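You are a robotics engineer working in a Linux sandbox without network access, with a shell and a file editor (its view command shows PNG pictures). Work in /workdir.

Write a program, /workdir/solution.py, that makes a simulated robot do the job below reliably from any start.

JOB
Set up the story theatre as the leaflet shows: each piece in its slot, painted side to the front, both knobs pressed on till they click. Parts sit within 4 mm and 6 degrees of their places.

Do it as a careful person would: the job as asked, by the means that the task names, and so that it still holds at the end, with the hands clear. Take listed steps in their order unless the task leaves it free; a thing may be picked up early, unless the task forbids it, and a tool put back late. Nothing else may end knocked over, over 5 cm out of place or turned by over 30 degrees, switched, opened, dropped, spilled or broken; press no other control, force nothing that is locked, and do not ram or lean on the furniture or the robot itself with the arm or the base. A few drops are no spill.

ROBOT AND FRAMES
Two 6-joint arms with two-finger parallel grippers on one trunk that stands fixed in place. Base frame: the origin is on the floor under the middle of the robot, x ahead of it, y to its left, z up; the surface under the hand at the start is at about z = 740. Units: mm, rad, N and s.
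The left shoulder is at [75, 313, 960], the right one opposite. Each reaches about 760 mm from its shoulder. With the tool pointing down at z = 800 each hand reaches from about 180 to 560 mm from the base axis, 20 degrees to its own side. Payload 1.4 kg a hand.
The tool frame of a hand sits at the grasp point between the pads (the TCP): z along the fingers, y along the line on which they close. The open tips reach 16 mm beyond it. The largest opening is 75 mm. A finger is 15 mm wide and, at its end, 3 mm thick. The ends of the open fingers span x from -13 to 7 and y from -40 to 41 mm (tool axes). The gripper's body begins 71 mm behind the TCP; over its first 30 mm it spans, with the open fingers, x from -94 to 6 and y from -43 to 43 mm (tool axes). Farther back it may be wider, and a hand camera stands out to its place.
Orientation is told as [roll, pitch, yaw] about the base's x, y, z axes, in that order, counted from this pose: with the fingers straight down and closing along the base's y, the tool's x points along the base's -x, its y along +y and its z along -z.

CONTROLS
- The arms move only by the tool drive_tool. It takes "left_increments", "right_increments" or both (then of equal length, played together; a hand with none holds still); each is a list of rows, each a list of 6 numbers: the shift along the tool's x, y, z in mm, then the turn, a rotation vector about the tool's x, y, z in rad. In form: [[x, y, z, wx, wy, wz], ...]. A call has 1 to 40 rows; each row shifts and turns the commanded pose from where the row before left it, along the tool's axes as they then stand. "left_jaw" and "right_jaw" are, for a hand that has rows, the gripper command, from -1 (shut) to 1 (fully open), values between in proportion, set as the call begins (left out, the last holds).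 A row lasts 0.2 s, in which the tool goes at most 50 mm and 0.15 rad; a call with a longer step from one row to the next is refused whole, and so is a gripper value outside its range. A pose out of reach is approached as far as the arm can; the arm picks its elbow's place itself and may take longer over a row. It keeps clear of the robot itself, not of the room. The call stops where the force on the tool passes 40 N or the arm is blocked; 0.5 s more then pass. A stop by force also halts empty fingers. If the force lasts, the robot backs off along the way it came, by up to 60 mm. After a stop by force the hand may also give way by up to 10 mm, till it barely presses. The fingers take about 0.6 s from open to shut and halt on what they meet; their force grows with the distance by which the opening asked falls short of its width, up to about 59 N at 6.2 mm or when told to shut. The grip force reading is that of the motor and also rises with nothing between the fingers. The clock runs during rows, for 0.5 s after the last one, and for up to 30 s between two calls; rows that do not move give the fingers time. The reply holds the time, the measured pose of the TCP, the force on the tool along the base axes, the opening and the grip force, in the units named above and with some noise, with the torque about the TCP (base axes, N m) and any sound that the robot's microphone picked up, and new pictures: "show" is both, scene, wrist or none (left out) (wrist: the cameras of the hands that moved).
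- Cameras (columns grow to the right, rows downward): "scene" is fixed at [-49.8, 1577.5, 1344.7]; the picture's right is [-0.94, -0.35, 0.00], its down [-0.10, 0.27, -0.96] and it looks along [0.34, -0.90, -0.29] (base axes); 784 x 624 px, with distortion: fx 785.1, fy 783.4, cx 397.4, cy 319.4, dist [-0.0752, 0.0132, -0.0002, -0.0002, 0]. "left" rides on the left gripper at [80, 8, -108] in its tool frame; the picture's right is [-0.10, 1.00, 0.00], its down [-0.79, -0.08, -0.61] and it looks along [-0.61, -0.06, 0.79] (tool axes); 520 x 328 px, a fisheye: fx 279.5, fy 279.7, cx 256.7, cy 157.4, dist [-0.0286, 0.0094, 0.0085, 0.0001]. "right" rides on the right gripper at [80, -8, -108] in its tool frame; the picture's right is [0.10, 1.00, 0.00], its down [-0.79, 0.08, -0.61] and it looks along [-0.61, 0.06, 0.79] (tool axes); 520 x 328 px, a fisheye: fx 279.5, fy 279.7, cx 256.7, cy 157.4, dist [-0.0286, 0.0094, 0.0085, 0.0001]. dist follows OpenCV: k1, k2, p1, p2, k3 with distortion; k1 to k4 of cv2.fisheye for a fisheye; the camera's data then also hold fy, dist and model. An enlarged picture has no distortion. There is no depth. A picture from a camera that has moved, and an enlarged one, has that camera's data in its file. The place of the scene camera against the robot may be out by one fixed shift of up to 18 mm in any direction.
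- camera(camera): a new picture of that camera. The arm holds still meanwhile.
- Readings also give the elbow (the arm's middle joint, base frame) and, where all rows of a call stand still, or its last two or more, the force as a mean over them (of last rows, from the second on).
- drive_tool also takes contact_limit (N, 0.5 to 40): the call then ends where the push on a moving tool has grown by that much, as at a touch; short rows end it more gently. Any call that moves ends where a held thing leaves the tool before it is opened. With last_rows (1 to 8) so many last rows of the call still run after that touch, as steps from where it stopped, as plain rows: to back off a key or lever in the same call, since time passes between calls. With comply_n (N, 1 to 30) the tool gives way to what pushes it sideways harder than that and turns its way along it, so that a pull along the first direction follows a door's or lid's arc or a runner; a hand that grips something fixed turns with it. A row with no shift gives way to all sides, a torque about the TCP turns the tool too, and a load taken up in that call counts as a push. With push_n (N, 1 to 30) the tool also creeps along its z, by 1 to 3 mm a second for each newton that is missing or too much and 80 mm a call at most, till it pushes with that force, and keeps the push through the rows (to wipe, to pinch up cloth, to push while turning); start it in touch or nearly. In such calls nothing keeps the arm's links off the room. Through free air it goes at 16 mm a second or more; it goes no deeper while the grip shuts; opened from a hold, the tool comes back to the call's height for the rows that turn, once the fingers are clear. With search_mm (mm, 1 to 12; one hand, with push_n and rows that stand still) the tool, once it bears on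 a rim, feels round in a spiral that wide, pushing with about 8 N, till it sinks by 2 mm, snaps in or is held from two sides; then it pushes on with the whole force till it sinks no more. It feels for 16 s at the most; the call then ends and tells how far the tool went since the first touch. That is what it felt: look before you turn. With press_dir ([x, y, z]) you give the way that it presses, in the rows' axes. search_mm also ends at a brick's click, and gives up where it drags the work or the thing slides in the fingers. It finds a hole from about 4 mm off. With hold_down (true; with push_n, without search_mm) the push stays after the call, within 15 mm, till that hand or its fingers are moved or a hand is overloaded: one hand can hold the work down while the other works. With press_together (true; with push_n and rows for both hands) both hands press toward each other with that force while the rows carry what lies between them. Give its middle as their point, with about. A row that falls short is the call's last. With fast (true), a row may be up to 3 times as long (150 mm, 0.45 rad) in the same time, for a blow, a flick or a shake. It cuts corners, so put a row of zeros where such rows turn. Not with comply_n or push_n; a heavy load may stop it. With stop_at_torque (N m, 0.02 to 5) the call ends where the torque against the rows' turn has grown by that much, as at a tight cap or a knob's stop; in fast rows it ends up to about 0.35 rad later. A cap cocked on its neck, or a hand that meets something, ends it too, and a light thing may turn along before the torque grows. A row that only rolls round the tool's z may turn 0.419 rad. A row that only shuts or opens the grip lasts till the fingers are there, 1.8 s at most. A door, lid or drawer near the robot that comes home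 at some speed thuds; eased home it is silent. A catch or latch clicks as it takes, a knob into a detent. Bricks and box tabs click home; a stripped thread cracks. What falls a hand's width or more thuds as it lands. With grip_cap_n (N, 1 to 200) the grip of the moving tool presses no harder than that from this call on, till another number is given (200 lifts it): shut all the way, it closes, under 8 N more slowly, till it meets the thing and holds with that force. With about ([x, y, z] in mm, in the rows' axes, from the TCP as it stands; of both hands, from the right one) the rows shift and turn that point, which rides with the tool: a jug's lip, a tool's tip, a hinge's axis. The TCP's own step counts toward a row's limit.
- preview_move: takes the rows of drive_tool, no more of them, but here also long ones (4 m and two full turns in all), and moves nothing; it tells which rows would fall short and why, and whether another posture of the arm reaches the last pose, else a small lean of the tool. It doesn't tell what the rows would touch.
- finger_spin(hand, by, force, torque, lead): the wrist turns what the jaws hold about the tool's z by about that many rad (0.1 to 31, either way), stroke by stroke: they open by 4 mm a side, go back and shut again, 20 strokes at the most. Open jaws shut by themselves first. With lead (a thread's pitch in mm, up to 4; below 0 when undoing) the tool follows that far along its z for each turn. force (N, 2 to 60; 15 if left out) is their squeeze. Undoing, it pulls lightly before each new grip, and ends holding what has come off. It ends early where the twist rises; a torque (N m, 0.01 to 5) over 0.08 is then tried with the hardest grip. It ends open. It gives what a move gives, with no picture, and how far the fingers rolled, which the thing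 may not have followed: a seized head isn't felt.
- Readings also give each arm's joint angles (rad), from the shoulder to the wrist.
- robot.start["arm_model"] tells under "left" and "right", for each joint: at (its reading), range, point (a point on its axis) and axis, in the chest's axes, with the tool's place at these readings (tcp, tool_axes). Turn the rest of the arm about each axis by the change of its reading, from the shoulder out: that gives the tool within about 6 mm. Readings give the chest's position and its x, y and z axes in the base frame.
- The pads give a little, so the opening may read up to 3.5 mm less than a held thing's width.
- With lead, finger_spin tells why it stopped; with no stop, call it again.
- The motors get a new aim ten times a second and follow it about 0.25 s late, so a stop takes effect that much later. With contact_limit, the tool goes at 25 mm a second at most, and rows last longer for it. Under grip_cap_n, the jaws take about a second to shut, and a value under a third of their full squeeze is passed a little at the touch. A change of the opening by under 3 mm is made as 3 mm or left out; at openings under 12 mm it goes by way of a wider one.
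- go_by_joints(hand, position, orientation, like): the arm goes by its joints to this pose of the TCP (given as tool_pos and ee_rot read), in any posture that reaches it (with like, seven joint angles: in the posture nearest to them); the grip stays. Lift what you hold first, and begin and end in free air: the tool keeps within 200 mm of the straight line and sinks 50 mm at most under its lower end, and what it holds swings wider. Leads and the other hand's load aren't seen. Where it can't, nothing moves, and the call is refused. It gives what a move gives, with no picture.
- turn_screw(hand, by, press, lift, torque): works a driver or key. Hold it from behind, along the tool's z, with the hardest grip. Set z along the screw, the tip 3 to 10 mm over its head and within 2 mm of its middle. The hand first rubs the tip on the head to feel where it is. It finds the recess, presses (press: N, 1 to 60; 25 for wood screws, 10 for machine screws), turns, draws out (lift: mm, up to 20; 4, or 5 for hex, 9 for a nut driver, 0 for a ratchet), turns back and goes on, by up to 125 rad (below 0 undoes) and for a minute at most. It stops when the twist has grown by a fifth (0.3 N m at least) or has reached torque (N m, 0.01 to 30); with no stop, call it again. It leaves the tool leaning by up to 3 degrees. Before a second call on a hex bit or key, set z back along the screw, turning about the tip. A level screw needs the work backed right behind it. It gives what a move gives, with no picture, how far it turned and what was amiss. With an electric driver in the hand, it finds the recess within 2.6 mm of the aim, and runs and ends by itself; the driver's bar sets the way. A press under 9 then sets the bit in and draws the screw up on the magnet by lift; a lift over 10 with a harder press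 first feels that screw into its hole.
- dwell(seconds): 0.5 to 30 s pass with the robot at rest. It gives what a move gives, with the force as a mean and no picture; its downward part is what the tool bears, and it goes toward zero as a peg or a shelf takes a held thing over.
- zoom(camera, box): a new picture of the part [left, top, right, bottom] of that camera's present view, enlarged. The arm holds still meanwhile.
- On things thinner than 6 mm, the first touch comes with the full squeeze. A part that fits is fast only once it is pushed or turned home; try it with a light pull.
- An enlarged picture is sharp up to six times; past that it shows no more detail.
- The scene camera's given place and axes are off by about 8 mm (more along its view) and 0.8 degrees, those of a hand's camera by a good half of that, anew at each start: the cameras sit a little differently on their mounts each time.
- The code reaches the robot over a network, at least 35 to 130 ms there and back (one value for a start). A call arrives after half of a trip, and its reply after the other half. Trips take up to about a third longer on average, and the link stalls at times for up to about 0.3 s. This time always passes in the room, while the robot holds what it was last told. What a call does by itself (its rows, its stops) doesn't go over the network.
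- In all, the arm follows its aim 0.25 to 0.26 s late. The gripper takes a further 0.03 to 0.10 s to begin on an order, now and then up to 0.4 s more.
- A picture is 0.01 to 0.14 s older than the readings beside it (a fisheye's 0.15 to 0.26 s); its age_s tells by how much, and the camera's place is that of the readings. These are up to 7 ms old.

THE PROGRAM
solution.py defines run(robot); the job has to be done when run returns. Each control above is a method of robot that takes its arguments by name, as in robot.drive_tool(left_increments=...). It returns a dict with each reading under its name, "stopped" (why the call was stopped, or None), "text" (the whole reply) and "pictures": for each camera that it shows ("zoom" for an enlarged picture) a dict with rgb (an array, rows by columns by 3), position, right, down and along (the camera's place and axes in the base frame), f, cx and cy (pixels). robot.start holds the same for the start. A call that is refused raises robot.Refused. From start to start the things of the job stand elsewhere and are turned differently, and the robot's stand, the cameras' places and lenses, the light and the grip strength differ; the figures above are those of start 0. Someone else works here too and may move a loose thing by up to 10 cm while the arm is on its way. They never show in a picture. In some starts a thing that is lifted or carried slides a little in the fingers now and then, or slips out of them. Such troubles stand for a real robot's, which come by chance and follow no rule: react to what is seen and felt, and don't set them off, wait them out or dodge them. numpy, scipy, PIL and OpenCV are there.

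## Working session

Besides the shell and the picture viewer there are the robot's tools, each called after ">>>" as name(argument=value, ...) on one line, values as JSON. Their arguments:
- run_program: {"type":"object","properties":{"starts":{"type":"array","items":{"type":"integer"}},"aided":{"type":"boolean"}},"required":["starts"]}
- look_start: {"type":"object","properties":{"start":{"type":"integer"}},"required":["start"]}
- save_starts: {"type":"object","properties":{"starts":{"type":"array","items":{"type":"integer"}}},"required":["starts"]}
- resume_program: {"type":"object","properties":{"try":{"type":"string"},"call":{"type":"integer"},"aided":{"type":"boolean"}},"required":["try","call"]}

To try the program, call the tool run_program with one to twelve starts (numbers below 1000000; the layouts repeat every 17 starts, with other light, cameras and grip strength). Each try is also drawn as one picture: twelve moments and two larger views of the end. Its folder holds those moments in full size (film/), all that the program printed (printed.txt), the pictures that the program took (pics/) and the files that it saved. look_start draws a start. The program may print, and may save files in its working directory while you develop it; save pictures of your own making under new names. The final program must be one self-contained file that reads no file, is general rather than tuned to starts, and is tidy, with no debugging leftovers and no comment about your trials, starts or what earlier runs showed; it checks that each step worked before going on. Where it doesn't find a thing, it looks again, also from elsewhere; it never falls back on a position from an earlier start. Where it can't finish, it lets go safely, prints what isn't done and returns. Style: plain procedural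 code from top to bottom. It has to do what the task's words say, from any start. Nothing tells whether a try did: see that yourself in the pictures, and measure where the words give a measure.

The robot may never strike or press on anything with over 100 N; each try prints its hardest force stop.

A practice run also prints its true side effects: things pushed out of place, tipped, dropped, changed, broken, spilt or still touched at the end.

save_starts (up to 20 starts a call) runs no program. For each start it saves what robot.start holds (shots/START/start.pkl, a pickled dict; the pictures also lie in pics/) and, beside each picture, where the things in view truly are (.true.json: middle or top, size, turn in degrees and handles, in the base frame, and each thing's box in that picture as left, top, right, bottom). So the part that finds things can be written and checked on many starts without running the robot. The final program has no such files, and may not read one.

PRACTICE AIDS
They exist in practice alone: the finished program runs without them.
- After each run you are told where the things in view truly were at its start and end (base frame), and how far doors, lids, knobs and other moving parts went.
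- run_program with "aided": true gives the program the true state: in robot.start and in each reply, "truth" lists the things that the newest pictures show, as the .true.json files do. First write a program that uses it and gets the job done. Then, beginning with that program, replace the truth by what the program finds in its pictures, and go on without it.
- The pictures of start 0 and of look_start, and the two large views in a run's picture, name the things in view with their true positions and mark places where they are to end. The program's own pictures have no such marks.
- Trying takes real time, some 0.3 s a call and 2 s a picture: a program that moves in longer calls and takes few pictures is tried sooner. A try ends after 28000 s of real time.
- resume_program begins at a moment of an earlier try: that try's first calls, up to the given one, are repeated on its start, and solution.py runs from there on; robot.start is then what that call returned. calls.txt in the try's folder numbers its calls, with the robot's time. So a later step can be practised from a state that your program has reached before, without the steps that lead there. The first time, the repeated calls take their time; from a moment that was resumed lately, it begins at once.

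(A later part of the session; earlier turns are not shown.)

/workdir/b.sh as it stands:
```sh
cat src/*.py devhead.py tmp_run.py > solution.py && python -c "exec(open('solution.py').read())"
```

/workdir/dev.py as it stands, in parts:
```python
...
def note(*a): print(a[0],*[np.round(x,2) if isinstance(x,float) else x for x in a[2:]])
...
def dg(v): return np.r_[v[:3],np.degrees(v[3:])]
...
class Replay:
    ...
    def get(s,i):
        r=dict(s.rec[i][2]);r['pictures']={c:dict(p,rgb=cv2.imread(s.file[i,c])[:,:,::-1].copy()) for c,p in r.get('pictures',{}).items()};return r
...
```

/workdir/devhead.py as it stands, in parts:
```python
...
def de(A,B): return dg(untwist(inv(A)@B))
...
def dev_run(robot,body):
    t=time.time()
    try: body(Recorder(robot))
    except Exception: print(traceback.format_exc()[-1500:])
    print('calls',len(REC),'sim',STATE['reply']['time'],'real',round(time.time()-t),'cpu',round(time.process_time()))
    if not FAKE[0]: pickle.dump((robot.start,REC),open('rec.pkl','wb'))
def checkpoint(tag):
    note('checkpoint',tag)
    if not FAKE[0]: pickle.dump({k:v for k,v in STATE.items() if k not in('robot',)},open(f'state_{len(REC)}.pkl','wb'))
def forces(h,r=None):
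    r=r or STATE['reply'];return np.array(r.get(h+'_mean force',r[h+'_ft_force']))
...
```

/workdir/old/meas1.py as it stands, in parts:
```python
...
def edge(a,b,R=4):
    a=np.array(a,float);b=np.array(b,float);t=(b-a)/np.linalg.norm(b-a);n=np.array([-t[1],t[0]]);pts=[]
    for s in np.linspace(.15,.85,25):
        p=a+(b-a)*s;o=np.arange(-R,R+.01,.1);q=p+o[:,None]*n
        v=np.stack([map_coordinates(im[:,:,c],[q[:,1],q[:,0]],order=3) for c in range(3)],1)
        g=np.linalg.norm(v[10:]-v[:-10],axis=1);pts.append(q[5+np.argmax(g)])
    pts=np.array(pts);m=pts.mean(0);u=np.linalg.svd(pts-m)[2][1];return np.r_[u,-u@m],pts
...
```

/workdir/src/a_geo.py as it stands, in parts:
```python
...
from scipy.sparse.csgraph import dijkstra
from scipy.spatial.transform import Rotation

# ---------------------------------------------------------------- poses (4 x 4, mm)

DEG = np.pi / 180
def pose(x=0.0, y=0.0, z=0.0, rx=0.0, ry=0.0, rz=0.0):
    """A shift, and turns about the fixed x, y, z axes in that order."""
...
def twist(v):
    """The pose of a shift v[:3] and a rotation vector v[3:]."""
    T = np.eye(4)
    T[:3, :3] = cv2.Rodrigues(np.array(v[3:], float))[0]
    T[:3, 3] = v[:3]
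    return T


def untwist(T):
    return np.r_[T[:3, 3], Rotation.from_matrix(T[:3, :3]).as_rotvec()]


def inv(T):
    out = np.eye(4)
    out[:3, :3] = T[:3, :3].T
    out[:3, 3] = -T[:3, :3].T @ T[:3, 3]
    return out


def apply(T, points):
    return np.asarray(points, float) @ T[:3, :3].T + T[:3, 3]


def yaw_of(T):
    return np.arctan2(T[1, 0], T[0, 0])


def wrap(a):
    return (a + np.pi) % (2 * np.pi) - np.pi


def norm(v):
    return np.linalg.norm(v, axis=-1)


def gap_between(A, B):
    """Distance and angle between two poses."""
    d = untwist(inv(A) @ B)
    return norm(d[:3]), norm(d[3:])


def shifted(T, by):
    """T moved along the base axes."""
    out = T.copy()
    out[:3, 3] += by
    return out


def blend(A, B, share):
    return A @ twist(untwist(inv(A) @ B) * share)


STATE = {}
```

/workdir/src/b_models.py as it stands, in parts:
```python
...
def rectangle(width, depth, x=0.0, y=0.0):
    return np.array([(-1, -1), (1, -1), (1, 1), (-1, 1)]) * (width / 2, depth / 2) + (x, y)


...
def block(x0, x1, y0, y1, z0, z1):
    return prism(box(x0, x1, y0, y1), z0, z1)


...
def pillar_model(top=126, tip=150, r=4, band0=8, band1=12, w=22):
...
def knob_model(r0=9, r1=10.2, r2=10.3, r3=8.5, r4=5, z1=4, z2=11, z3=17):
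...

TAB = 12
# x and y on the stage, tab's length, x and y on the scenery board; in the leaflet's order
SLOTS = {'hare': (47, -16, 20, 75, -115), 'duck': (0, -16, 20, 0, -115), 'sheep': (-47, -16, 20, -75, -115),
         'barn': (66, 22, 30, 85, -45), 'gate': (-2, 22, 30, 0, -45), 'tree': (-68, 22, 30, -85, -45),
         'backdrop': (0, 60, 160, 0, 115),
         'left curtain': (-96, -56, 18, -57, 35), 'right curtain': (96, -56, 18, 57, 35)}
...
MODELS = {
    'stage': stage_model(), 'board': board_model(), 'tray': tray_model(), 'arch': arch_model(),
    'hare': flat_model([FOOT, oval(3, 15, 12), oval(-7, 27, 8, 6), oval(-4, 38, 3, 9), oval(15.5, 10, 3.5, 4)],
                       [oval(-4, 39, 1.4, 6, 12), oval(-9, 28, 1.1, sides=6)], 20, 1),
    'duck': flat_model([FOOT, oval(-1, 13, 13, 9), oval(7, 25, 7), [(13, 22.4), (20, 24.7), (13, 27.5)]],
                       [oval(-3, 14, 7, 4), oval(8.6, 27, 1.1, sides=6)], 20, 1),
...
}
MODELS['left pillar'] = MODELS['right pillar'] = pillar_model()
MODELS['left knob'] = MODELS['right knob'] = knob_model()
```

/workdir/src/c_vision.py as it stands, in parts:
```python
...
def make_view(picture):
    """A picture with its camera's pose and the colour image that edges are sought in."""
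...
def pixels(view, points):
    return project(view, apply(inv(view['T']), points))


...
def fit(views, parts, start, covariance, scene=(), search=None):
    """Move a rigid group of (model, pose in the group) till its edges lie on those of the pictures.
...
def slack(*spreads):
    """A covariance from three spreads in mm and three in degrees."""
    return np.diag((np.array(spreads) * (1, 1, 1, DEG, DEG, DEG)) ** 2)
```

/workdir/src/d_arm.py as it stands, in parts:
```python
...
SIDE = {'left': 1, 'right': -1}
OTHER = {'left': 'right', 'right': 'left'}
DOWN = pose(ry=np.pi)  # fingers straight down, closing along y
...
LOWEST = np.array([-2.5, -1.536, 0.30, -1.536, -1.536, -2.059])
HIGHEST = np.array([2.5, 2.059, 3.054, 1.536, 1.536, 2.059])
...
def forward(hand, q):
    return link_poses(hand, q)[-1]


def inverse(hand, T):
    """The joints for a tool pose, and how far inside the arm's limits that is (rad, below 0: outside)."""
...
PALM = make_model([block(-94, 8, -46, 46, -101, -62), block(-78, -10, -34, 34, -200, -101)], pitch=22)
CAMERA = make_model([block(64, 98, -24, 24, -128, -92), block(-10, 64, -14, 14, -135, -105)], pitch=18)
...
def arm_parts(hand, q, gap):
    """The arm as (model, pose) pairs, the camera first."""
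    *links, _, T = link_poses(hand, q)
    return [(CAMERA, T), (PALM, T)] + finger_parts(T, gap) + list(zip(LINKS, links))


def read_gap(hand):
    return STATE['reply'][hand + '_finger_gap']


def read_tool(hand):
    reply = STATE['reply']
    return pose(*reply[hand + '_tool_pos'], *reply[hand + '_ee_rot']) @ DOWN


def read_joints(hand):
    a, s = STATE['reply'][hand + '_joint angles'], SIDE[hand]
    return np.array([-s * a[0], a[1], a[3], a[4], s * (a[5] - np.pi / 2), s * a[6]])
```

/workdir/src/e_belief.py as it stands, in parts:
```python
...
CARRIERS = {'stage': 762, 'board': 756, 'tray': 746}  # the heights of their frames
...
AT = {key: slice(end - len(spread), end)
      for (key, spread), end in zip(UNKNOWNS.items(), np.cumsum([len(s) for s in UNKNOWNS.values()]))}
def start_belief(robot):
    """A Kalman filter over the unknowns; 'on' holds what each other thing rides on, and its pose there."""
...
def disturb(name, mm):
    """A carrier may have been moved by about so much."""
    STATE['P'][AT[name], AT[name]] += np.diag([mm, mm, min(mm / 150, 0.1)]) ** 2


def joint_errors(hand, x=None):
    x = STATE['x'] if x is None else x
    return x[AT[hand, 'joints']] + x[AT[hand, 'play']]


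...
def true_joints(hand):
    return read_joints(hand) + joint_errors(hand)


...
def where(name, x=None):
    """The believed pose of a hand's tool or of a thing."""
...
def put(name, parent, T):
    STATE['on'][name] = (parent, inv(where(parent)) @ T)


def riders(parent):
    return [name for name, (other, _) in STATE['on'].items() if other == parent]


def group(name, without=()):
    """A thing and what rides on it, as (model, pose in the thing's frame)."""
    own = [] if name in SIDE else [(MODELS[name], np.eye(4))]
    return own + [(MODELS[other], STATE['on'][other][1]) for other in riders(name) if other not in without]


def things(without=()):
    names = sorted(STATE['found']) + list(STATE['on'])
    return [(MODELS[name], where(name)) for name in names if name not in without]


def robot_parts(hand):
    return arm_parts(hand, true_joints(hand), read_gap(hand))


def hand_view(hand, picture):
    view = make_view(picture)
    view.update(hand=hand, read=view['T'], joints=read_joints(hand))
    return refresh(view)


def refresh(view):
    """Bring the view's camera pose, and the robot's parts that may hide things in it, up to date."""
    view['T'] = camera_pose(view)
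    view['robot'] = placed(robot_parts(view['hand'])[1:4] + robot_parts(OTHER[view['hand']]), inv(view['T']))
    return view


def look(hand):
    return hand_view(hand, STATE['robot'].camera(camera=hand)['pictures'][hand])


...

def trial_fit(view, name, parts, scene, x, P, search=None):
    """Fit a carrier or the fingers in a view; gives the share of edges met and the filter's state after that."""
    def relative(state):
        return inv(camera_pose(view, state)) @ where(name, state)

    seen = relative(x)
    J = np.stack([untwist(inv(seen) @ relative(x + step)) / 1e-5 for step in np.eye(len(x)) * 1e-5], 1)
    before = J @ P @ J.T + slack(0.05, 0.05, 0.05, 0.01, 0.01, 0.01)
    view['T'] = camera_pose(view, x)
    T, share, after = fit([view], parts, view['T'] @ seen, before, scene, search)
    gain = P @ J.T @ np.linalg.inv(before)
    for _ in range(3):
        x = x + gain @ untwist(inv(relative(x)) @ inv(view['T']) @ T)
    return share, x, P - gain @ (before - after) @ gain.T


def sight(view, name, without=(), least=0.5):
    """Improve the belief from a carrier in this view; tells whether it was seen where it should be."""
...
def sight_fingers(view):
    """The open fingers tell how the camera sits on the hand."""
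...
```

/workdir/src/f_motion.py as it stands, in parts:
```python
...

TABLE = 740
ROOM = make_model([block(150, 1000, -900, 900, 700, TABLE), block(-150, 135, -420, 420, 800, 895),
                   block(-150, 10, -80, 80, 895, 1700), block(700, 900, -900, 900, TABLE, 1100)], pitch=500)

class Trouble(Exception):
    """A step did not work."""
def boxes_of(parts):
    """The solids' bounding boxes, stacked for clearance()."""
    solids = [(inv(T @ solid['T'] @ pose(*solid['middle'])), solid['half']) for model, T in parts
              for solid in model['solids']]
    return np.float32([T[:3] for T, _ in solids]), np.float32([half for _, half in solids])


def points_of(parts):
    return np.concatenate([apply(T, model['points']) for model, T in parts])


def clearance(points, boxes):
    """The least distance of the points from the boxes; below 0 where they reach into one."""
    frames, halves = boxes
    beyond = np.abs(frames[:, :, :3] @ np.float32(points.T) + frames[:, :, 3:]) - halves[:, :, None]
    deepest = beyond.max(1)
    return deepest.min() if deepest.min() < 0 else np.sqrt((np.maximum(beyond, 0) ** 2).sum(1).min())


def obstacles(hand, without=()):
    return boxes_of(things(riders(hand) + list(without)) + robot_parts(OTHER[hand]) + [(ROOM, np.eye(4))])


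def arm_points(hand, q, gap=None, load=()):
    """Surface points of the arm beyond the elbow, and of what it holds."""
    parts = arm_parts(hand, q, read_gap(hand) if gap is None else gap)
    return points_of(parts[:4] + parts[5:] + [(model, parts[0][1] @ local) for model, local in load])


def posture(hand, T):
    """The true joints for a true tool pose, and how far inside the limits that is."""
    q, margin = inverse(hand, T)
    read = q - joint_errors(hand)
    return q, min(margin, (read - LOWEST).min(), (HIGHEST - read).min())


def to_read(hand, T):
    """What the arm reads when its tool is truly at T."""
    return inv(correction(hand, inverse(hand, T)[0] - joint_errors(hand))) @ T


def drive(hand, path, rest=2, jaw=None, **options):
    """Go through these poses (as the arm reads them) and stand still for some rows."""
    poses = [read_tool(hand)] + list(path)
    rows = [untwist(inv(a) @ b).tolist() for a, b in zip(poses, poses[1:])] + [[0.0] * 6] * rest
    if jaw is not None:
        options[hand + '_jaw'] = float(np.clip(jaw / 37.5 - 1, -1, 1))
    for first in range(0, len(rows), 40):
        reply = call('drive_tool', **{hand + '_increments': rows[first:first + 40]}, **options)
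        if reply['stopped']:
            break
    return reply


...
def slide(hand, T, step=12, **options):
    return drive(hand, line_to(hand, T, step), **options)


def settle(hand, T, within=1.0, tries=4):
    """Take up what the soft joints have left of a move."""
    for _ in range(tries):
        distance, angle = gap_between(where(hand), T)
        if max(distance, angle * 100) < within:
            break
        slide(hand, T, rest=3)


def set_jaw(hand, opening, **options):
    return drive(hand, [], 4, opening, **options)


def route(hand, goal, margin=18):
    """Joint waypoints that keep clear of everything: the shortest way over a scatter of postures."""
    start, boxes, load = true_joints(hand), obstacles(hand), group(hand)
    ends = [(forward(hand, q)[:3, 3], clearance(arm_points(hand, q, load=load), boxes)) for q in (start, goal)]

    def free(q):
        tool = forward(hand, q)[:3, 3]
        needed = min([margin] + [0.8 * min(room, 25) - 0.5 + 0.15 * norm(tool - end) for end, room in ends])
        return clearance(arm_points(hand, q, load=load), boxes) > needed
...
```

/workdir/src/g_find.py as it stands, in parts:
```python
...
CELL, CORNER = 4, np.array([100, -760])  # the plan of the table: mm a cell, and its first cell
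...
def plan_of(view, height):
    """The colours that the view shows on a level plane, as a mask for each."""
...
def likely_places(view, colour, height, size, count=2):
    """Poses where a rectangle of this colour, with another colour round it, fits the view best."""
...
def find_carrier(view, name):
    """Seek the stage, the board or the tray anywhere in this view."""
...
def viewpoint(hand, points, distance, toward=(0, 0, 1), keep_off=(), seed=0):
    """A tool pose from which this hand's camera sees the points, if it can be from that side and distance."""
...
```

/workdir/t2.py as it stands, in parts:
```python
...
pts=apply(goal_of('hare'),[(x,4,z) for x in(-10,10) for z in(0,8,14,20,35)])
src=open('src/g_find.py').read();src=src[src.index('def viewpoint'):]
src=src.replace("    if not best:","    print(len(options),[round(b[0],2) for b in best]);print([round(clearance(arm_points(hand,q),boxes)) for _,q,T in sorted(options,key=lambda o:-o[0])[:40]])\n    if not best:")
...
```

```bash
cd /workdir && python - <<'E'
s=open('src/e_belief.py').read()
a=s.index('def hand_view');b=s.index('def refresh')
s=s[:a]+'''def hand_view(hand, picture):
    view = make_view(picture)
    return refresh(dict(view, hand=hand, read=view['T'], joints=read_joints(hand)))


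'''+s[b:]
a=s.index('def look(hand)');b=s.index('def trial_fit')
s=s[:a]+'''def look(hand, points=None):
    """A picture from a hand's camera; with points, an enlarged one round them."""
    if points is None:
        return hand_view(hand, STATE['robot'].camera(camera=hand)['pictures'][hand])
    lens = STATE['lens'][hand]
    uv = pixels(dict(lens, T=where(hand) @ lens['seat'] @ twist(STATE['x'][AT[hand, 'camera']])), points)
    half = np.clip(np.ptp(uv, axis=0).max() / 2 + 10, 60, 150)
    middle = np.clip((uv.min(0) + uv.max(0)) / 2, half, np.array(lens['rgb'].shape[1::-1]) - half)
    window = [int(v) for v in np.r_[middle - half, middle + half]]
    return hand_view(hand, STATE['robot'].zoom(camera=hand, box=window)['pictures']['zoom'])


'''+s[b:]
s+='''

def sight_thing(views, name, covariance, least=0.5):
    """Improve the pose of a piece from these views; tells whether it was seen about where it should be."""
    T, share, after = fit([refresh(view) for view in views], group(name), where(name), covariance, things([name]))
    note('thing', name, share, de(where(name), T))
    if share > least:
        put(name, STATE['on'][name][0], T)
    return share > least
'''
open('src/e_belief.py','w').write(s)

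s=open('src/f_motion.py').read()
s=s.replace("def drive(hand, path, rest=2,","def drive(hand, path, rest=4,").replace("slide(hand, T, rest=3)","slide(hand, T)")
s=s[:s.index('def route')]+'''def shortest_way(start, goal, scatter, room_at, weights, margin):
    """Waypoints to the goal over scattered points, with room to spare on the way; None if none are found.

    The weights turn a point's numbers into mm. Near a cramped start or goal less room will do."""
    ends = [(end, 0.8 * min(room_at(end), 25) - 0.5) for end in (start, goal)]

    def free(point):
        return room_at(point) > min([margin] + [room + 0.1 * norm((point - end) * weights) for end, room in ends])

    def passable(a, b):
        count = int(norm((b - a) * weights) / 15) + 2
        return all(free(a + (b - a) * (i + 0.5) / count) for i in np.random.default_rng(0).permutation(count))

    nodes, checked = [start, goal], {}
    for effort in range(5):
        nodes += [point for point in scatter(effort) if free(point)] if effort else []
        cost = norm((np.array(nodes)[:, None] - nodes) * weights) + 60
        for _ in range(150):
            for pair in (pair for pair, good in checked.items() if not good):
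                cost[pair] = cost[pair[::-1]] = np.inf
            before, chain = dijkstra(cost, indices=1, return_predecessors=True)[1], [0]
            while chain[-1] != 1 and before[chain[-1]] >= 0:
                chain.append(before[chain[-1]])
            if chain[-1] != 1:
                break
            for pair in zip(chain, chain[1:]):
                if pair not in checked:
                    checked[pair] = passable(nodes[pair[0]], nodes[pair[1]])
                if not checked[pair]:
                    break
            else:
                return [nodes[i] for i in chain[1:]]
    return None


def route(hand, goal):
    """Joint waypoints that keep the arm and its load clear of everything."""
    start, boxes, load, random = true_joints(hand), obstacles(hand), group(hand), np.random.default_rng(0)

    def scatter(effort):
        lifted = [posture(hand, shifted(forward(hand, q), random.normal(0, 0.2 * up, 3) + (0, 0, up)))[0]
                  for q in (start, goal) for up in range(20, 200, 15)]
        between = start + (goal - start) * random.uniform(-0.1, 1.1, (100, 1)) - (0, 0.2, 0, 0, 0, 0)
        postures = lifted + list(between + random.normal(0, 0.1 * effort, (100, 6)))
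        return [q for q in postures if (q - LOWEST).min() > 0.08 and (HIGHEST - q).min() > 0.08 and
                np.allclose(inverse(hand, forward(hand, q))[0], q, atol=0.01)]

    return shortest_way(start, goal, scatter, lambda q: clearance(arm_points(hand, q, load=load), boxes), LEVERS, 18)


def park(hand):
    travel(hand, pose(270, 400 * SIDE[hand], 1010) @ DOWN, 30)


def make_room(hand, poses):
    """Park the other arm if it is in the way of this one at any of these tool poses."""
    other = boxes_of(robot_parts(OTHER[hand]))
    if min(clearance(arm_points(hand, posture(hand, T)[0], load=group(hand)), other) for T in poses) < 25:
        park(OTHER[hand])


def travel(hand, T, within=3.0, jaw=None):
    """Bring the tool to a true pose through free air."""
    goal, margin = posture(hand, T)
    way = route(hand, goal) if margin > 0 else None
    if way is None:
        raise Trouble(f'the {hand} hand has no clear way')
    for q in way:
        a, b = read_joints(hand), q - joint_errors(hand)
        fine = [forward(hand, a + (b - a) * share) for share in np.linspace(0, 1, 21)]
        count = int(max(max(d / 28, turn / 0.09) for d, turn in map(gap_between, fine, fine[1:])) * 20) + 1
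        reply = drive(hand, [forward(hand, a + (b - a) * i / count) for i in range(1, count + 1)], jaw=jaw)
        if reply['stopped']:
            raise Trouble(f'the {hand} arm was stopped: {reply["stopped"]}')
        settle(hand, forward(hand, q), within if q is way[-1] else 10, 2)


def press(hand, force, moves=(), rest=4, **options):
    """Push straight down with this force, while the tool goes through poses given in its present frame."""
    down = (where(hand)[:3, :3].T @ (0, 0, -1)).tolist()
    return drive(hand, [read_tool(hand) @ T for T in moves], rest, push_n=force, press_dir=down, **options)
'''
s=s.replace("TABLE = 740\n","TABLE = 740\nLEVERS = np.array([500, 450, 350, 280, 220, 130])  # about how far the hand sweeps for a rad of each joint\n")
open('src/f_motion.py','w').write(s)

s=open('src/g_find.py').read()
s+='''

def lookouts(hand):
    """Tool poses high over the table that differ in every joint."""
    s = SIDE[hand]
    return [pose(x, s * y, 1010, s * roll * DEG, -tilt * DEG, s * yaw * DEG) @ DOWN for x, y, roll, tilt, yaw in (
        (300, 330, 0, 15, 0), (330, 170, 0, 10, -50), (340, 260, -15, 0, 55), (290, 400, 0, -5, -10),
        (380, 120, -10, 20, -20), (390, 420, 0, 20, 10))]


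def find_table_edge(view):
    """The line x = a + b y along the table's near edge, if this view shows enough of it."""
    plan = plan_of(view, TABLE)
    table = cv2.erode(plan['table'], np.ones((3, 3), np.uint8))
    rows = np.flatnonzero(table.any(1))
    first = table[rows].argmax(1)
    y, x = CORNER[1] + CELL * rows, CORNER[0] + CELL * (first - 2)
    keep = (np.abs(y) < 400) & (x < 420) & (plan['wood'][rows, np.maximum(first - 5, 0)] > 0)
    if keep.sum() > 40:
        slope, offset = theilslopes(x[keep], y[keep], method='joint')[:2]
        STATE['edge'] = offset, slope


def inside_table(points):
    """How far the points lie behind the table's near edge."""
    return points[..., 0] - STATE['edge'][0] - STATE['edge'][1] * points[..., 1]


def support_at(xy):
    """The carrier or the table under a point, and the height of its top."""
    for name in STATE['found']:
        if (np.abs(apply(inv(where(name)), (*xy, 0))[:2]) < MODELS[name]['high'][:2]).all():
            return name, CARRIERS[name]
    return 'table', TABLE


def find_loose(view, name):
    """Seek the arch or a knob, standing anywhere in this view; of several knobs, take the nearest free one."""
    refresh(view)
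    if name == 'arch':
        guesses = likely_places(view, 'blue', 762, (270, 30), 1)
    else:
        stats, middles = cv2.connectedComponentsWithStats(np.uint8(plan_of(view, 757)['yellow']))[2:]
        guesses = [pose(*(CORNER + CELL * middle), 757) for stat, middle in zip(stats[1:], middles[1:]) if 8 < stat[4] < 90]
    others, found = things([name]), []
    for guess in guesses:
        parent, guess[2, 3] = support_at(guess[:2, 3])
        T, share, _ = fit([view], group(name), guess, slack(8, 8, 0.7, 0.3, 0.3, 3), others)
        note('loose', view, name, share, T[:3, 3])
        taken = any(gap_between(T, where(knob))[0] < 15 for knob in KNOBS if knob != name and knob in STATE['on'])
        if share > 0.6 and not taken:
            found.append((share if name == 'arch' else T[1, 3] * (1 if name == KNOBS[0] else -1), parent, T))
    if found:
        put(name, *max(found, key=lambda option: option[0])[1:])
    return bool(found)


def sight_carriers(view):
    return [name for name in sorted(STATE['found']) if sight(view, name)]


def seek(name):
    """Look over the table, from one place after another, till the thing is found."""
    hands = sorted(SIDE, key=lambda hand: (bool(riders(hand)), (hand == 'left') != (name == 'board')))
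    for index, hand in itertools.product((0, 4, 3, 5, 1, 2), hands):
        make_room(hand, [lookouts(hand)[index]])
        travel(hand, lookouts(hand)[index], 30)
        view = look(hand)
        for carrier in STATE['found'] - {name}:
            if not sight(view, carrier):
                find_carrier(view, carrier)
        if find_carrier(view, name) if name in CARRIERS else find_loose(view, name):
            return
    raise Trouble(f'the {name} is nowhere to be seen')


def survey():
    """Find everything, and learn the arms' errors by seeing the carriers from several postures."""
    for name, (_, _, _, x, y) in SLOTS.items():
        STATE['on'][name] = ('board', pose(x, y))
    STATE['on'].update(zip(PILLARS, [('tray', pose(x, 70, 14)) for x in (-5, 75)]))
    for hand in SIDE:
        sight_fingers(look(hand))
    for hand, own in (('left', 'board'), ('right', 'tray')):
        for T in lookouts(hand)[:4]:
            travel(hand, T, 30)
            view = look(hand)
            for name in (own, 'stage'):
                if name not in STATE['found'] or not sight(view, name):
                    find_carrier(view, name)
        find_table_edge(view)
    for name in ('arch', *KNOBS):
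        find_loose(view, name)
    for name in (*CARRIERS, 'arch', *KNOBS):
        if name not in STATE['found'] and name not in STATE['on']:
            seek(name)
    note(STATE['edge'], {n: dg(untwist(where(n)))[[0, 1, 5]].round() for n in (*CARRIERS, 'arch', *KNOBS)})
'''
open('src/g_find.py','w').write(s)
s=open('src/a_geo.py').read()
s=s.replace("import Rotation\n","import Rotation\nfrom scipy.stats import theilslopes\n")
open('src/a_geo.py','w').write(s)
s=open('src/b_models.py').read()
s=s.replace("MODELS['left pillar'] = MODELS['right pillar'] = pillar_model()\nMODELS['left knob'] = MODELS['right knob'] = knob_model()",
"PILLARS, KNOBS = ('left pillar', 'right pillar'), ('left knob', 'right knob')\nMODELS.update(dict.fromkeys(PILLARS, pillar_model()), **dict.fromkeys(KNOBS, knob_model()))")
s=s.replace("TAB = 12\n","TAB, SHOULDER, PEG_TOP = 12, 126, 150\n")
open('src/b_models.py','w').write(s)
E
cat > src/h_job.py <<'E'


# ---------------------------------------------------------------- taking and letting go

# where the pads go (x, z), the thickness there, and in how many turns about z the part looks the same
GRIPS = {'hare': (2, 16, 8, 1), 'duck': (0, 15, 8, 1), 'sheep': (1, 19, 8, 1), 'barn': (0, 30, 8, 1),
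         'gate': (0, 22, 8, 1), 'tree': (0, 56, 8, 1), 'backdrop': (0, 75, 8, 1),
         'left curtain': (2, 70, 8, 1), 'right curtain': (-2, 70, 8, 1), 'arch': (0, 26, 12, 2),
         **dict.fromkeys(PILLARS, (0, 90, 22, 4)), **dict.fromkeys(KNOBS, (0, 11, 21, 12))}
PADS = pose(2, 0, -10)  # the tool, seen from the middle of its pads
SPARE = 16  # how much wider than a part the fingers open


def seat_of(name):
    """Where a part belongs, in the stage's frame."""
    if name in SLOTS:
        return pose(*SLOTS[name][:2])
    x = {'left': -122, 'right': 122, 'arch': 0}[name.split()[0]]
    return pose(x, -56, 0 if name in PILLARS else SHOULDER + 16 * (name in KNOBS))


def goal_of(name):
    """Where a part belongs; of its look-alike turns, the one that is nearest to how it is now."""
    goal, step = where('stage') @ seat_of(name), 2 * np.pi / GRIPS[name][3]
    return goal @ pose(rz=step * round(yaw_of(inv(goal) @ where(name)) / step))


def misfit(name):
    return untwist(inv(goal_of(name)) @ where(name))


def backed_off(name, G):
    """The tool pose, in the part's frame, where the fingers are just clear of the part."""
    points = apply(inv(G), MODELS[name]['points'])
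    between = points[(points[:, 0] < 20) & (points[:, 0] > points[:, 2] - 45)]
    return G @ pose(z=between[:, 2].min() - 26)


def pose_worth(hand, name, T, G, boxes):
    """How well the hand reaches the part at T with grasp G; below 0 if it doesn't."""
    poses = [T @ G, shifted(T @ G, (0, 0, 35)), T @ backed_off(name, G)]
    q, margin = posture(hand, poses[0])
    margin = min([margin] + [posture(hand, P)[1] + 0.03 for P in poses[1:] if margin > 0.06])
    if margin < 0.06:
        return -1
    room = clearance(arm_points(hand, q, GRIPS[name][2] + SPARE), boxes)
    return min(margin, 0.35) + min(room, 8) / 80 if room > 2.5 else -1


def choose_grasp(hand, name, goal):
    """The best grasp for carrying a part to a goal: its worth, the tool in the part's frame, the part's last pose."""
    x, z, _, turns = GRIPS[name]
    boxes, own = boxes_of(things([name]) + [(ROOM, np.eye(4))]), boxes_of(group(name))
    angles, options = np.arange(max(turns, 2)) * 2 * np.pi / max(turns, 2), []
    for tilt, up in itertools.product(range(-48, 25, 6), (0, 12, 24) if z > 50 else (0,)):
        grasps = [pose(x, 0, z + up, ry=tilt * DEG, rz=angle) @ DOWN @ PADS for angle in angles]
        fits = [clearance(points_of([(PALM, G), (CAMERA, G)]), own) > 8 for G in grasps]
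        first, last = ([pose_worth(hand, name, T, G, boxes) if good else -1 for G, good in zip(grasps, fits)]
                       for T in (where(name), goal))
        for i, j in itertools.product(range(len(angles)), repeat=2):
            if min(first[i], last[j]) > 0 and (i == j or turns > 1):
                worth = 1 + 0.5 * first[i] + last[j] - abs(tilt + 12) / (100 if name in KNOBS else 250) - up / 250
                options.append((worth - 0.01 * abs(wrap(angles[j] - angles[i])), grasps[i],
                                goal @ pose(rz=angles[j] - angles[i]), tilt, up, first[i], last[j]))
    best = max(options, key=lambda option: option[0], default=(0, None, None))
    note('grasp', hand, name, best[0], np.array(best[3:]))
    return best[:3]


def check_part(hand, name):
    """Look whether a part is still where it was; if not, find it again and give up this approach."""
    parent, view = STATE['on'][name][0], look(hand)
    if parent == 'table':
        sight_carriers(view)
    elif not sight(view, parent):
        seek(parent)
        raise Trouble(f'the {parent} was not where it had been')
    loose = name == 'arch' or name in KNOBS
    if not sight_thing([view], name, slack(3, 3, 0.5, 0.3, 0.3, 1.5) if loose else slack(0.5, 0.3, 0.3, 0.3, 0.3, 0.5), 0.4):
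        del STATE['on'][name]
        seek(name)
        raise Trouble(f'the {name} was not where it had been')


def take(hand, name, G):
    """Grip a part and lift it off what it stands in."""
    parent, thickness, near = STATE['on'][name][0], GRIPS[name][2], backed_off(name, G)
    make_room(hand, [where(name) @ G, where(name) @ near])
    travel(hand, where(name) @ near, 6, thickness + SPARE)
    check_part(hand, name)
    settle(hand, where(name) @ near, 3, 2)
    if slide(hand, where(name) @ G @ pose(z=-2), 8)['stopped']:
        slide(hand, where(name) @ near)
        raise Trouble(f'the fingers met something on the way to the {name}')
    check_part(hand, name)
    settle(hand, where(name) @ G, 1.6, 3)
    note('at grasp', de(where(name) @ G, where(hand)))
    held = inv(where(hand)) @ where(name)
    set_jaw(hand, 0)
    note('shut', read_gap(hand), de(where(name) @ G, where(hand)))
    if not thickness - 4 < read_gap(hand) < thickness + 2:
        set_jaw(hand, thickness + SPARE)
        slide(hand, where(name) @ near)
        raise Trouble(f'the grip on the {name} is wrong')
    off = untwist(inv(where(name) @ G) @ where(hand))
    put(name, hand, where(hand) @ inv(G @ twist(off * (1, 0, 1, 0, 1, 0))))
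    slide(hand, shifted(where(hand), (0, 0, 30)), 3)
    note('lifted', forces(hand), read_gap(hand), STATE['reply']['stopped'])
    if parent in CARRIERS:
        disturb(parent, 1)
    check_grip(hand, name)


def check_grip(hand, name):
    if read_gap(hand) < GRIPS[name][2] - 5:
        raise Trouble(f'the {name} has slipped out')


def let_go(hand, name, parent):
    """Open the fingers and draw them back."""
    put(name, parent, where(name))
    G = inv(where(name)) @ where(hand)
    set_jaw(hand, GRIPS[name][2] + SPARE - 2)
    note('opened', de(where(name) @ G, where(hand)))
    settle(hand, where(name) @ G, 3, 1)
    slide(hand, where(name) @ backed_off(name, G), 6)
    if parent in CARRIERS:
        disturb(parent, 1)


def tool_for(name, T):
    """The tool pose that brings the held part to T."""
    return T @ inv(STATE['on'][name][1])


def set_down(hand, name, T):
    """Stand the held part on the table or on a carrier."""
    parent = support_at(T[:2, 3])[0]
    make_room(hand, [tool_for(name, T)])
    travel(hand, tool_for(name, shifted(T, (0, 0, 30))), 5)
    check_grip(hand, name)
    sight_carriers(look(hand))
    slide(hand, tool_for(name, shifted(T, (0, 0, 4))), 5)
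    press(hand, 2, rest=10)
    let_go(hand, name, parent)
    put(name, parent, pose(*where(name)[:2, 3], T[2, 3], rz=yaw_of(where(name))))
    check_part(hand, name)


# ---------------------------------------------------------------- fitting a part into its place

def watch(hand, name, goal):
    """Bring the other hand's camera to where it sees the held part and its place from the side."""
    low = MODELS[name]['low'] * (1, 1, 1)
    marks = [(x, -4, z) for x in (low[0] * 0.6, -low[0] * 0.6) for z in (0, 8, 14, 20, 28)]
    lower = arm_parts(hand, posture(hand, tool_for(name, goal))[0], read_gap(hand))
    toward = where('stage')[:3, :3] @ (0.5 * SIDE[hand], -1, 0.7)
    travel(OTHER[hand], viewpoint(OTHER[hand], apply(goal, marks), 230, toward, lower), 30)


def measure(hand, name, slid=2.0):
    """See the stage and the held part from both hands."""
    check_grip(hand, name)
    corners = np.array(list(itertools.product(*zip(MODELS[name]['low'] - 25, MODELS[name]['high'] + 25))))
    around = np.r_[apply(where(name), corners), apply(where('stage') @ pose(*seat_of(name)[:2, 3]), corners * (1, 1, 0))]
    views = [look(hand), look(OTHER[hand], around)]
    views = [view for view in views if sight(view, 'stage')]
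    if not views:
        seek('stage')
        raise Trouble('the stage was not where it had been')
    G = inv(STATE['on'][name][1])
    about_pads = adjoint(G @ inv(PADS))
    for size in (slid, 3 * slid):
        if sight_thing(views, name, about_pads @ slack(size, 0.4, size, 0.8, 1.5 * size, 0.8) @ about_pads.T, 0.6):
            break
    else:
        raise Trouble(f'the {name} is not seen in the fingers')
    note('measured', name, dg(misfit(name)))


def leaning(name, goal, corner, lean, dip, inset_x, inset_y, height):
    """The part's pose with one corner of its tab lowest, at this height over a point within the slot's corner."""
    half = np.array([7, 7] if name in PILLARS else [SLOTS[name][2] / 2, 4])
    tip = np.r_[half * corner, -TAB]
    return goal @ pose(*(half - (inset_x, inset_y)) * corner, height, -corner[1] * lean, corner[0] * dip) @ pose(*-tip)


def insert_tab(hand, name, attempt):
    """Set a corner of the tab into the slot, slide it against the slot's end and then its side, and stand it up."""
    goal, load = goal_of(name), group(hand)
    dip = max(math.atan(4.2 / (14 if name in PILLARS else SLOTS[name][2])), 1.5 * DEG)
    boxes, options = obstacles(hand, ['stage']), []
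    for corner, size in itertools.product(itertools.product((1, -1), repeat=2), (1, 0.7, 0.45)):
        angles = (14 if name in PILLARS else 18) * DEG * size, dip * max(size, 0.7)
        q, margin = posture(hand, tool_for(name, leaning(name, goal, corner, *angles, -4, -4, 0)))
        room = clearance(arm_points(hand, q, load=load), boxes)
        if margin > 0.05 and room > 6:
            options.append((size + min(margin, 0.3) + min(room, 25) / 60, corner, angles))
    if not options:
        raise Trouble(f'no room to tilt the {name}')
    _, corner, (lean, dip) = sorted(options, key=lambda option: -option[0])[attempt // 2 % len(options)]

    def tool(*key):
        return tool_for(name, leaning(name, goal_of(name), corner, *key))

    slide(hand, tool(lean, dip, 3.5, 3.5, 9), 8)
    sight(look(hand), 'stage')
    slide(hand, tool(lean, dip, 3.5, 3.5, 3), 4)
    settle(hand, tool(lean, dip, 3.5, 3.5, 3), 1.2, 2)
    note('corner', corner, lean / DEG, de(leaning(name, goal_of(name), corner, lean, dip, 3.5, 3.5, 3), where(name)))
    give = (9 + 2 * attempt) * (norm(apply(STATE['on'][name][1], (0, 0, -TAB)) - (-44, 0, -166)) / 200) ** 2
    keys = [(lean, dip, 3.5, 3.5), (lean, dip, 3.5, 3.5), (lean, dip, -give, 3.5), (lean, 0, -give, 3.5),
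            (lean, 0, -give / 3, -give), (0, 0, 0, -give / 2), (0, 0, 0, 0)]
    for a, b, rows in zip(np.array(keys), np.array(keys[1:]), (8, 8, 8, 8, 12, 4)):
        moves = [inv(tool(*a, 0)) @ tool(*(a + (b - a) * i / rows), 0) for i in range(1, rows + 1)]
        reply = press(hand, 1.5, moves, 1)
        tip = np.r_[np.array([7, 7] if name in PILLARS else [SLOTS[name][2] / 2, 4]) * corner, -TAB]
        note(' key', (apply(inv(goal_of(name)) @ where(name), tip) - tip - (0, 0, 12)) * (-corner[0], -corner[1], 1), dg(misfit(name))[3:], forces(hand), reply['stopped'])
    disturb('stage', 3)


def press_home(hand, name, force):
    """Push a part down in its place, upright and rocking a little."""
    now, upright = where(hand), shifted(goal_of(name), (0, 0, misfit(name)[2]))
    moves = [inv(now) @ blend(now, tool_for(name, upright), i / 3) for i in (1, 2, 3)]
    moves += [inv(now) @ tool_for(name, upright @ pose(3 * math.sin(t), 3 * math.sin(2 * t)))
              for t in np.linspace(0, 2 * np.pi, 13)[1:]]
    reply = press(hand, force, moves, 3)
    note('pressed', dg(misfit(name)), forces(hand), reply['stopped'])
    disturb('stage', 1.5)


def fit_tab(hand, name):
    for attempt in range(8):
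        height = misfit(name)[2]
        if height > TAB - 4:
            if height < TAB + 4:
                slide(hand, shifted(where(hand), (0, 0, 8)), 4)
            insert_tab(hand, name, attempt)
        if misfit(name)[2] < TAB - 3:
            press_home(hand, name, 6 + 2 * attempt)
        measure(hand, name)
        if norm(misfit(name)[:3]) < 1.5:
            return
    raise Trouble(f'the {name} does not go into its slot')


def install(name):
    options = [(*choose_grasp(hand, name, where('stage') @ seat_of(name)), hand) for hand in SIDE]
    worth, G, goal, hand = max(options, key=lambda option: option[0])
    if G is None:
        raise Trouble(f'the {name} is out of reach')
    take(hand, name, G)
    above = shifted(goal, (0, 0, 30))
    make_room(hand, [tool_for(name, goal), tool_for(name, above)])
    travel(hand, tool_for(name, above), 6)
    watch(hand, name, goal)
    measure(hand, name)
    checkpoint('above ' + name)
    fit_tab(hand, name)
    let_go(hand, name, 'stage')
    view = look(hand)
    sight(view, 'stage', [name])
    sight_thing([view], name, slack(1, 1, 1, 1, 1, 1))
    note('placed', name, dg(misfit(name)))
    put(name, 'stage', goal_of(name))
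E
cat > src/i_drag.py <<'E'


# ---------------------------------------------------------------- sliding the stage and the board

# wood that can be pinched between a slot and another slot or the rim: x, y of its middle, its width, the slot's length
HANDLES = {'stage': [(x, 41, 29.6, 30) for x in (-68, -2, 66)] + [(x, 52.1, 51.8, 30) for x in (-68, -2, 66)] +
                    [(x, 71.1, 13.8, 50) for x in (-55, 0, 55)] + [(x, -49.1, 57.8, 20) for x in (-47, 0, 47)] +
                    [(x, -69.1, 17.8, 18) for x in (-96, 96)],
           'board': [(x, -134.6, 30.8, 20) for x in (-75, 0, 75)] + [(0, -80, 61.6, 20)]}
SWEEP = np.array([1, 1, 160])  # mm for x, y and yaw


def flat_pose(name, point):
    return pose(point[0], point[1], CARRIERS[name], rz=point[2])


def pinches(name):
    """Ways to pinch a carrier: worth, the tool in the carrier's frame, the wood's width and the fingers' depth."""
    outline = np.concatenate([np.linspace(a, b, 50) for a, b in (
        ((7, 0, -4), (7, 0, 16)), ((7, 0, 16), (-7, 0, 16)), ((-7, 0, 16), (-25, 0, -4)))])
    for (x, y, width, length), tilt, turn in itertools.product(HANDLES[name], range(-42, 13, 9), (0, np.pi)):
        R = pose(ry=tilt * DEG, rz=turn) @ DOWN
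        along, _, height = apply(R, outline).T
        depths = [d for d in np.arange(4, 10) if np.ptp(along[height < height.min() + d]) < length - 3.5]
        if depths:
            sunk = along[height < height.min() + depths[-1]]
            G = shifted(R, (x - (sunk.min() + sunk.max()) / 2, y, -height.min() - depths[-1]))
            yield depths[-1] / 9 - abs(tilt + 15) / 60 - math.hypot(x, y) / 200, G, width, depths[-1]


def room_for(name, without=()):
    """A function that tells how much room the carrier has at (x, y, yaw)."""
    own = group(name)
    others = things([name, *riders(name), *without])
    own_points, own_boxes, points, boxes = points_of(own), boxes_of(own), points_of(others), boxes_of(others)
    corners = np.c_[rectangle(*2 * MODELS[name]['high'][:2]), np.zeros(4)]
    farthest = max(apply(where(name), corners)[:, 0].max() + 12, STATE.get('far', 650))

    def room(point):
        T = flat_pose(name, point)
        return min(clearance(apply(T, own_points), boxes), clearance(apply(inv(T), points), own_boxes),
                   inside_table(T[:3, 3]) - 55, farthest - apply(T, corners)[:, 0].max(), apply(T, corners)[:, 0].min() - 150)
    return room


def slide_way(name, goal):
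    """Close-set points (x, y, yaw) along which the carrier can slide to the goal; None if there are none."""
    start, random = STATE['x'][AT[name]].copy(), np.random.default_rng(0)
    goal = np.r_[goal[:2], start[2] + wrap(goal[2] - start[2])]

    def scatter(effort):
        shares = random.uniform(-0.2, 1.2, (250, 2))[:, [0, 0, 1]]
        return start + (goal - start) * shares + random.normal(0, 18 * effort, (250, 3)) / SWEEP

    way = shortest_way(start, goal, scatter, room_for(name), SWEEP, 8)
    return way and [start] + [point for a, b in zip([start] + way, way)
                              for point in np.linspace(a, b, int(norm((b - a) * SWEEP) / 10) + 2)[1:]]


def choose_pinch(name, way):
    """The hand and pinch that take the carrier farthest along the way, and how many of its points that is."""
    boxes, options = boxes_of(things([name]) + [(ROOM, np.eye(4))]), []
    around = boxes_of(things([name, *riders(name)]) + [(ROOM, np.eye(4))])
    for (worth, G, width, depth), hand in itertools.product(pinches(name), SIDE):
        q, margin = posture(hand, shifted(where(name) @ G, (0, 0, 22)))
        if margin > 0.06:
            margins = itertools.takewhile(lambda m: m > 0.08, (posture(hand, flat_pose(name, p) @ G)[1] for p in way))
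            count = len(list(margins))
            options.append((count + 3 * worth + 4 * min(margin, 0.3), count, hand, G, width, depth))
    for _, count, hand, G, width, depth in sorted(options, key=lambda option: -option[0]):
        points = [arm_points(hand, posture(hand, flat_pose(name, p) @ G)[0], width + 5) for p in way[:count:2]]
        if count > 1 and clearance(points[0], boxes) > 3 and min(clearance(p, around) for p in points) > 3:
            return hand, G, width, depth, count
    raise Trouble(f'no hand can pinch the {name}')


def pinch_and_slide(name, way):
    hand, G, width, depth, count = choose_pinch(name, way)
    note('pinch', hand, dg(untwist(G @ DOWN)), width, depth, count, len(way))

    def above(height):
        return shifted(where(name) @ G, (0, 0, depth + height))

    make_room(hand, [flat_pose(name, point) @ G for point in way[:count]] + [above(20)])
    travel(hand, above(18), 6, width + 4.5)
    for height in (5, 2.5):
        if not sight(look(hand), name):
            seek(name)
            return
        slide(hand, above(height), 5)
    settle(hand, above(2.5), 1.2, 3)
    note('over', de(above(2.5), where(hand)))
    slide(hand, above(-depth), 2, contact_limit=8)
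    disturb(name, 1)
    sight(look(hand), name)
    off = where(hand)[2, 3] - above(-depth)[2, 3]
    note('in', de(above(-depth), where(hand)), STATE['reply']['stopped'])
    if depth - off > 2.5:
        set_jaw(hand, 0)
        note('pinched', read_gap(hand))
        if abs(read_gap(hand) - width + 1) < 3:
            G = inv(where(name)) @ where(hand)
            reply = drive(hand, [to_read(hand, shifted(flat_pose(name, p) @ G, (0, 0, 1))) for p in way[1:count]])
            T = where(hand) @ inv(G)
            note('slid', de(flat_pose(name, way[count - 1]), T), forces(hand), reply['stopped'])
            STATE['x'][AT[name]] = *T[:2, 3], yaw_of(T)
            disturb(name, 4)
        set_jaw(hand, width + 4.5)
    slide(hand, shifted(where(hand), (0, 0, 28)), 4)
    if not sight(look(hand), name):
        seek(name)
    note('now', STATE['x'][AT[name]] * (1, 1, 57.3), way[-1] * (1, 1, 57.3))


def slide_carrier(name, goal, within=14):
    for _ in range(8):
        away = STATE['x'][AT[name]] - goal
        if norm(np.r_[away[:2], wrap(away[2])] * SWEEP) < within:
            return
        way = slide_way(name, goal)
        if way is None:
            raise Trouble(f'the {name} has no room to slide')
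        pinch_and_slide(name, way)
    raise Trouble(f'the {name} does not slide to its place')


def working_place():
    """Where the stage is handiest: facing the robot near the table's edge, between the board and the tray."""
    room, options = room_for('stage', ['arch'] * (STATE['on']['arch'][0] == 'table')), []
    for y, back, yaw in itertools.product(range(-200, 201, 8), range(0, 161, 20), range(-20, 21, 5)):
        x = max(STATE['edge'][0] + STATE['edge'][1] * y + 92, 330) + back
        options.append((abs(y - 10) / 150 + back / 60 + abs(yaw) / 20, np.array([x, y, (yaw - 90) * DEG])))
    best = np.inf, None
    for cost, point in sorted(options, key=lambda option: option[0]):
        spare = room(point) if cost < best[0] else 0
        if spare > 6 and cost + max(28 - spare, 0) / 20 < best[0]:
            best = cost + max(28 - spare, 0) / 20, point
    if best[1] is None:
        raise Trouble('there is no room for the stage')
    return best[1]


def set_arch_aside():
    """Lay the arch in the tray."""
    boxes, options = boxes_of(things(['arch', 'tray']) + [(dict(solids=MODELS['tray']['solids'][:5]), where('tray'))]), []
    for x, y, yaw in itertools.product(range(-110, 111, 10), range(-120, 121, 10), range(0, 180, 15)):
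        T = where('tray') @ pose(x, y, 0, rz=yaw * DEG)
        if abs(x) + 135 * abs(math.cos(yaw * DEG)) < 125 and abs(y) + 135 * abs(math.sin(yaw * DEG)) < 145:
            options.append((min(clearance(apply(T, MODELS['arch']['points']), boxes), 30), T))
    for _, T in sorted(options, key=lambda option: -option[0])[:5]:
        for hand in ('right', 'left'):
            worth, G, goal = choose_grasp(hand, 'arch', T)
            if G is not None:
                take(hand, 'arch', G)
                return set_down(hand, 'arch', goal)
    raise Trouble('the arch cannot be laid aside')


def bring_stage():
    goal = working_place()
    note('working place', goal * (1, 1, 57.3))
    if STATE['on']['arch'][0] == 'table' and (room_for('stage')(goal) < 8 or slide_way('stage', goal) is None):
        set_arch_aside()
    slide_carrier('stage', goal)
E
cat >> src/a_geo.py <<'E'
E
python - <<'E'
s=open('/workdir/src/a_geo.py').read()
s=s.replace("def apply(T","""def adjoint(T):
    \"\"\"Turns a small twist of the frame T into one of the frame that T is given in.\"\"\"
    R = T[:3, :3]
    return np.block([[R, np.cross(T[:3, 3], R.T).T], [np.zeros((3, 3)), R]])


def apply(T""")
open('/workdir/src/a_geo.py','w').write(s)
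E
cat > tmp_run.py <<'E'
def body(robot):
    start_belief(robot);survey();checkpoint('survey')
    bring_stage();checkpoint('stage')
    for name in list(SLOTS)[:2]: install(name);checkpoint(name)
def run(robot): dev_run(robot,body)
E
sh b.sh
```

```text
(no output)
```

>>> run_program(starts=[8])

```text
start 8: the program ran to its end; ended at 75 s after 36 calls; force stops 0; side effects: none; picture: runs/013_start8/film.png
truly, at the start (base frame, mm): theatre stage middle [570.0, -38.0, 751.0], turned 179.0 degrees; toy sheep middle [385.0, 347.0, 767.0], turned -97.0 degrees; toy duck middle [376.0, 269.0, 766.0], turned -97.0 degrees; toy hare middle [367.0, 195.0, 773.0], turned -97.0 degrees; apple tree middle [456.0, 346.0, 797.0], turned -97.0 degrees; meadow gate middle [446.0, 262.0, 774.0], turned -97.0 degrees; toy barn middle [436.0, 178.0, 788.0], turned -97.0 degrees; meadow backdrop middle [605.0, 243.0, 812.0], turned -97.0 degrees; left stage curtain middle [531.0, 302.0, 810.0], turned -97.0 degrees; right stage curtain middle [519.0, 203.0, 810.0], turned -97.0 degrees; stage arch middle [388.0, -40.0, 760.0], turned 91.0 degrees; stage pillar middle [550.0, -324.0, 829.0], turned -89.0 degrees; stage pillar middle [551.0, -404.0, 829.0], turned -89.0 degrees; round knob middle [410.0, -325.0, 757.0], turned -89.0 degrees; round knob middle [425.0, -410.0, 757.0], turned 40.0 degrees; theatre tray middle [480.0, -330.0, 750.0], turned -89.0 degrees
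truly, at the end (base frame, mm): theatre stage middle [570.0, -38.0, 751.0], turned 179.0 degrees; toy sheep middle [385.0, 347.0, 767.0], turned -97.0 degrees; toy duck middle [376.0, 269.0, 766.0], turned -97.0 degrees; toy hare middle [367.0, 195.0, 773.0], turned -97.0 degrees; apple tree middle [456.0, 346.0, 797.0], turned -97.0 degrees; meadow gate middle [446.0, 262.0, 774.0], turned -97.0 degrees; toy barn middle [436.0, 178.0, 788.0], turned -97.0 degrees; meadow backdrop middle [605.0, 243.0, 812.0], turned -97.0 degrees; left stage curtain middle [531.0, 302.0, 810.0], turned -97.0 degrees; right stage curtain middle [519.0, 203.0, 810.0], turned -97.0 degrees; stage arch middle [474.0, -233.0, 766.0], turned 0.0 degrees; stage pillar middle [550.0, -324.0, 829.0], turned -89.0 degrees; stage pillar middle [551.0, -404.0, 829.0], turned -89.0 degrees; round knob middle [410.0, -325.0, 757.0], turned -89.0 degrees; round knob middle [425.0, -410.0, 757.0], turned 40.0 degrees; theatre tray middle [480.0, -330.0, 750.0], turned -89.0 degrees
[1] fingers l left 0.84
[2] fingers r right 0.95
[4] find l board [0.45, 0.39, 0.87, 0.37]
[4] find l stage [0.41, 0.99]
[6] sight l board 0.96
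[6] sight l stage 0.98
[8] sight l board 0.9
[8] sight l stage 0.98
[10] sight l board 0.89
[10] sight l stage 0.93
[12] find r tray [0.41, 0.38, 0.85, 0.33]
[12] sight r stage 0.99
[14] sight r tray 0.69
[14] sight r stage 0.99
[16] sight r tray 0.82
[16] sight r stage 0.99
[18] sight r tray 0.83
[18] sight r stage 0.99
[18] loose r arch 0.8 [385.65 -35.22 740.02]
[18] loose r left knob 0.92 [ 428.01 -406.84  746.04]
[18] loose r left knob 0.88 [ 411.75 -320.95  746.05]
[18] loose r right knob 0.92 [ 428.01 -406.84  746.04]
[18] loose r right knob 0.89 [ 411.75 -320.97  746.05]
[18] (np.float64(292.0), np.float64(0.0)) {'stage': array([ 569.,  -31., -180.]), 'board': array([486., 264., -96.]), 'tray': array([ 482., -325.,  -88.]), 'arch': array([386., -35.,  92.]), 'left knob': array([ 412., -321.,   -0.]), 'right knob': array([ 428., -407.,   -0.])}
[18] checkpoint survey
[18] working place [384.   -24.   -90.01]
[18] grasp right arch 1.68 [-12.     0.     0.45   0.45]
[21] sight r board 0.95
[21] sight r stage 1.0
[21] sight r tray 0.0
[21] thing arch 0.89 [ 2.44 -1.73  0.01  0.   -0.05  0.21]
[24] sight r board 0.98
[24] sight r stage 1.0
[24] sight r tray 0.0
[24] thing arch 0.76 [-0.02  0.13  0.1   0.03  0.03 -0.04]
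[25] at grasp [-0.78  0.15  0.16 -0.18 -0.22  0.01]
[26] shut 11.4 [-1.92 -0.89  0.68 -0.04 -0.28  0.12]
[27] lifted [ 0.91 -0.01 -4.78] 11.4 None
[31] sight r board 1.0
[31] sight r stage 0.96
[31] sight r tray 0.67
[34] opened [-0.45  0.9  -0.64 -0.14  0.   -0.11]
[36] sight r tray 0.75
[36] thing arch 0.86 [ 0.42 -0.05 -0.02 -0.1   0.03  0.01]
Traceback (most recent call last):
  File "solution.py", line 1576, in dev_run
    try: body(Recorder(robot))
         ~~~~^^^^^^^^^^^^^^^^^
  File "solution.py", line 1591, in body
    bring_stage();checkpoint('stage')
    ~~~~~~~~~~~^^
  File "solution.py", line 1551, in bring_stage
    slide_carrier('stage', goal)
    ~~~~~~~~~~~~~^^^^^^^^^^^^^^^
  File "solution.py", line 1509, in slide_carrier
    raise Trouble(f'the {name} has no room to slide')
<run_path>.Trouble: the stage has no room to slide

calls 36 sim 75.0 real 67 cpu 7
```

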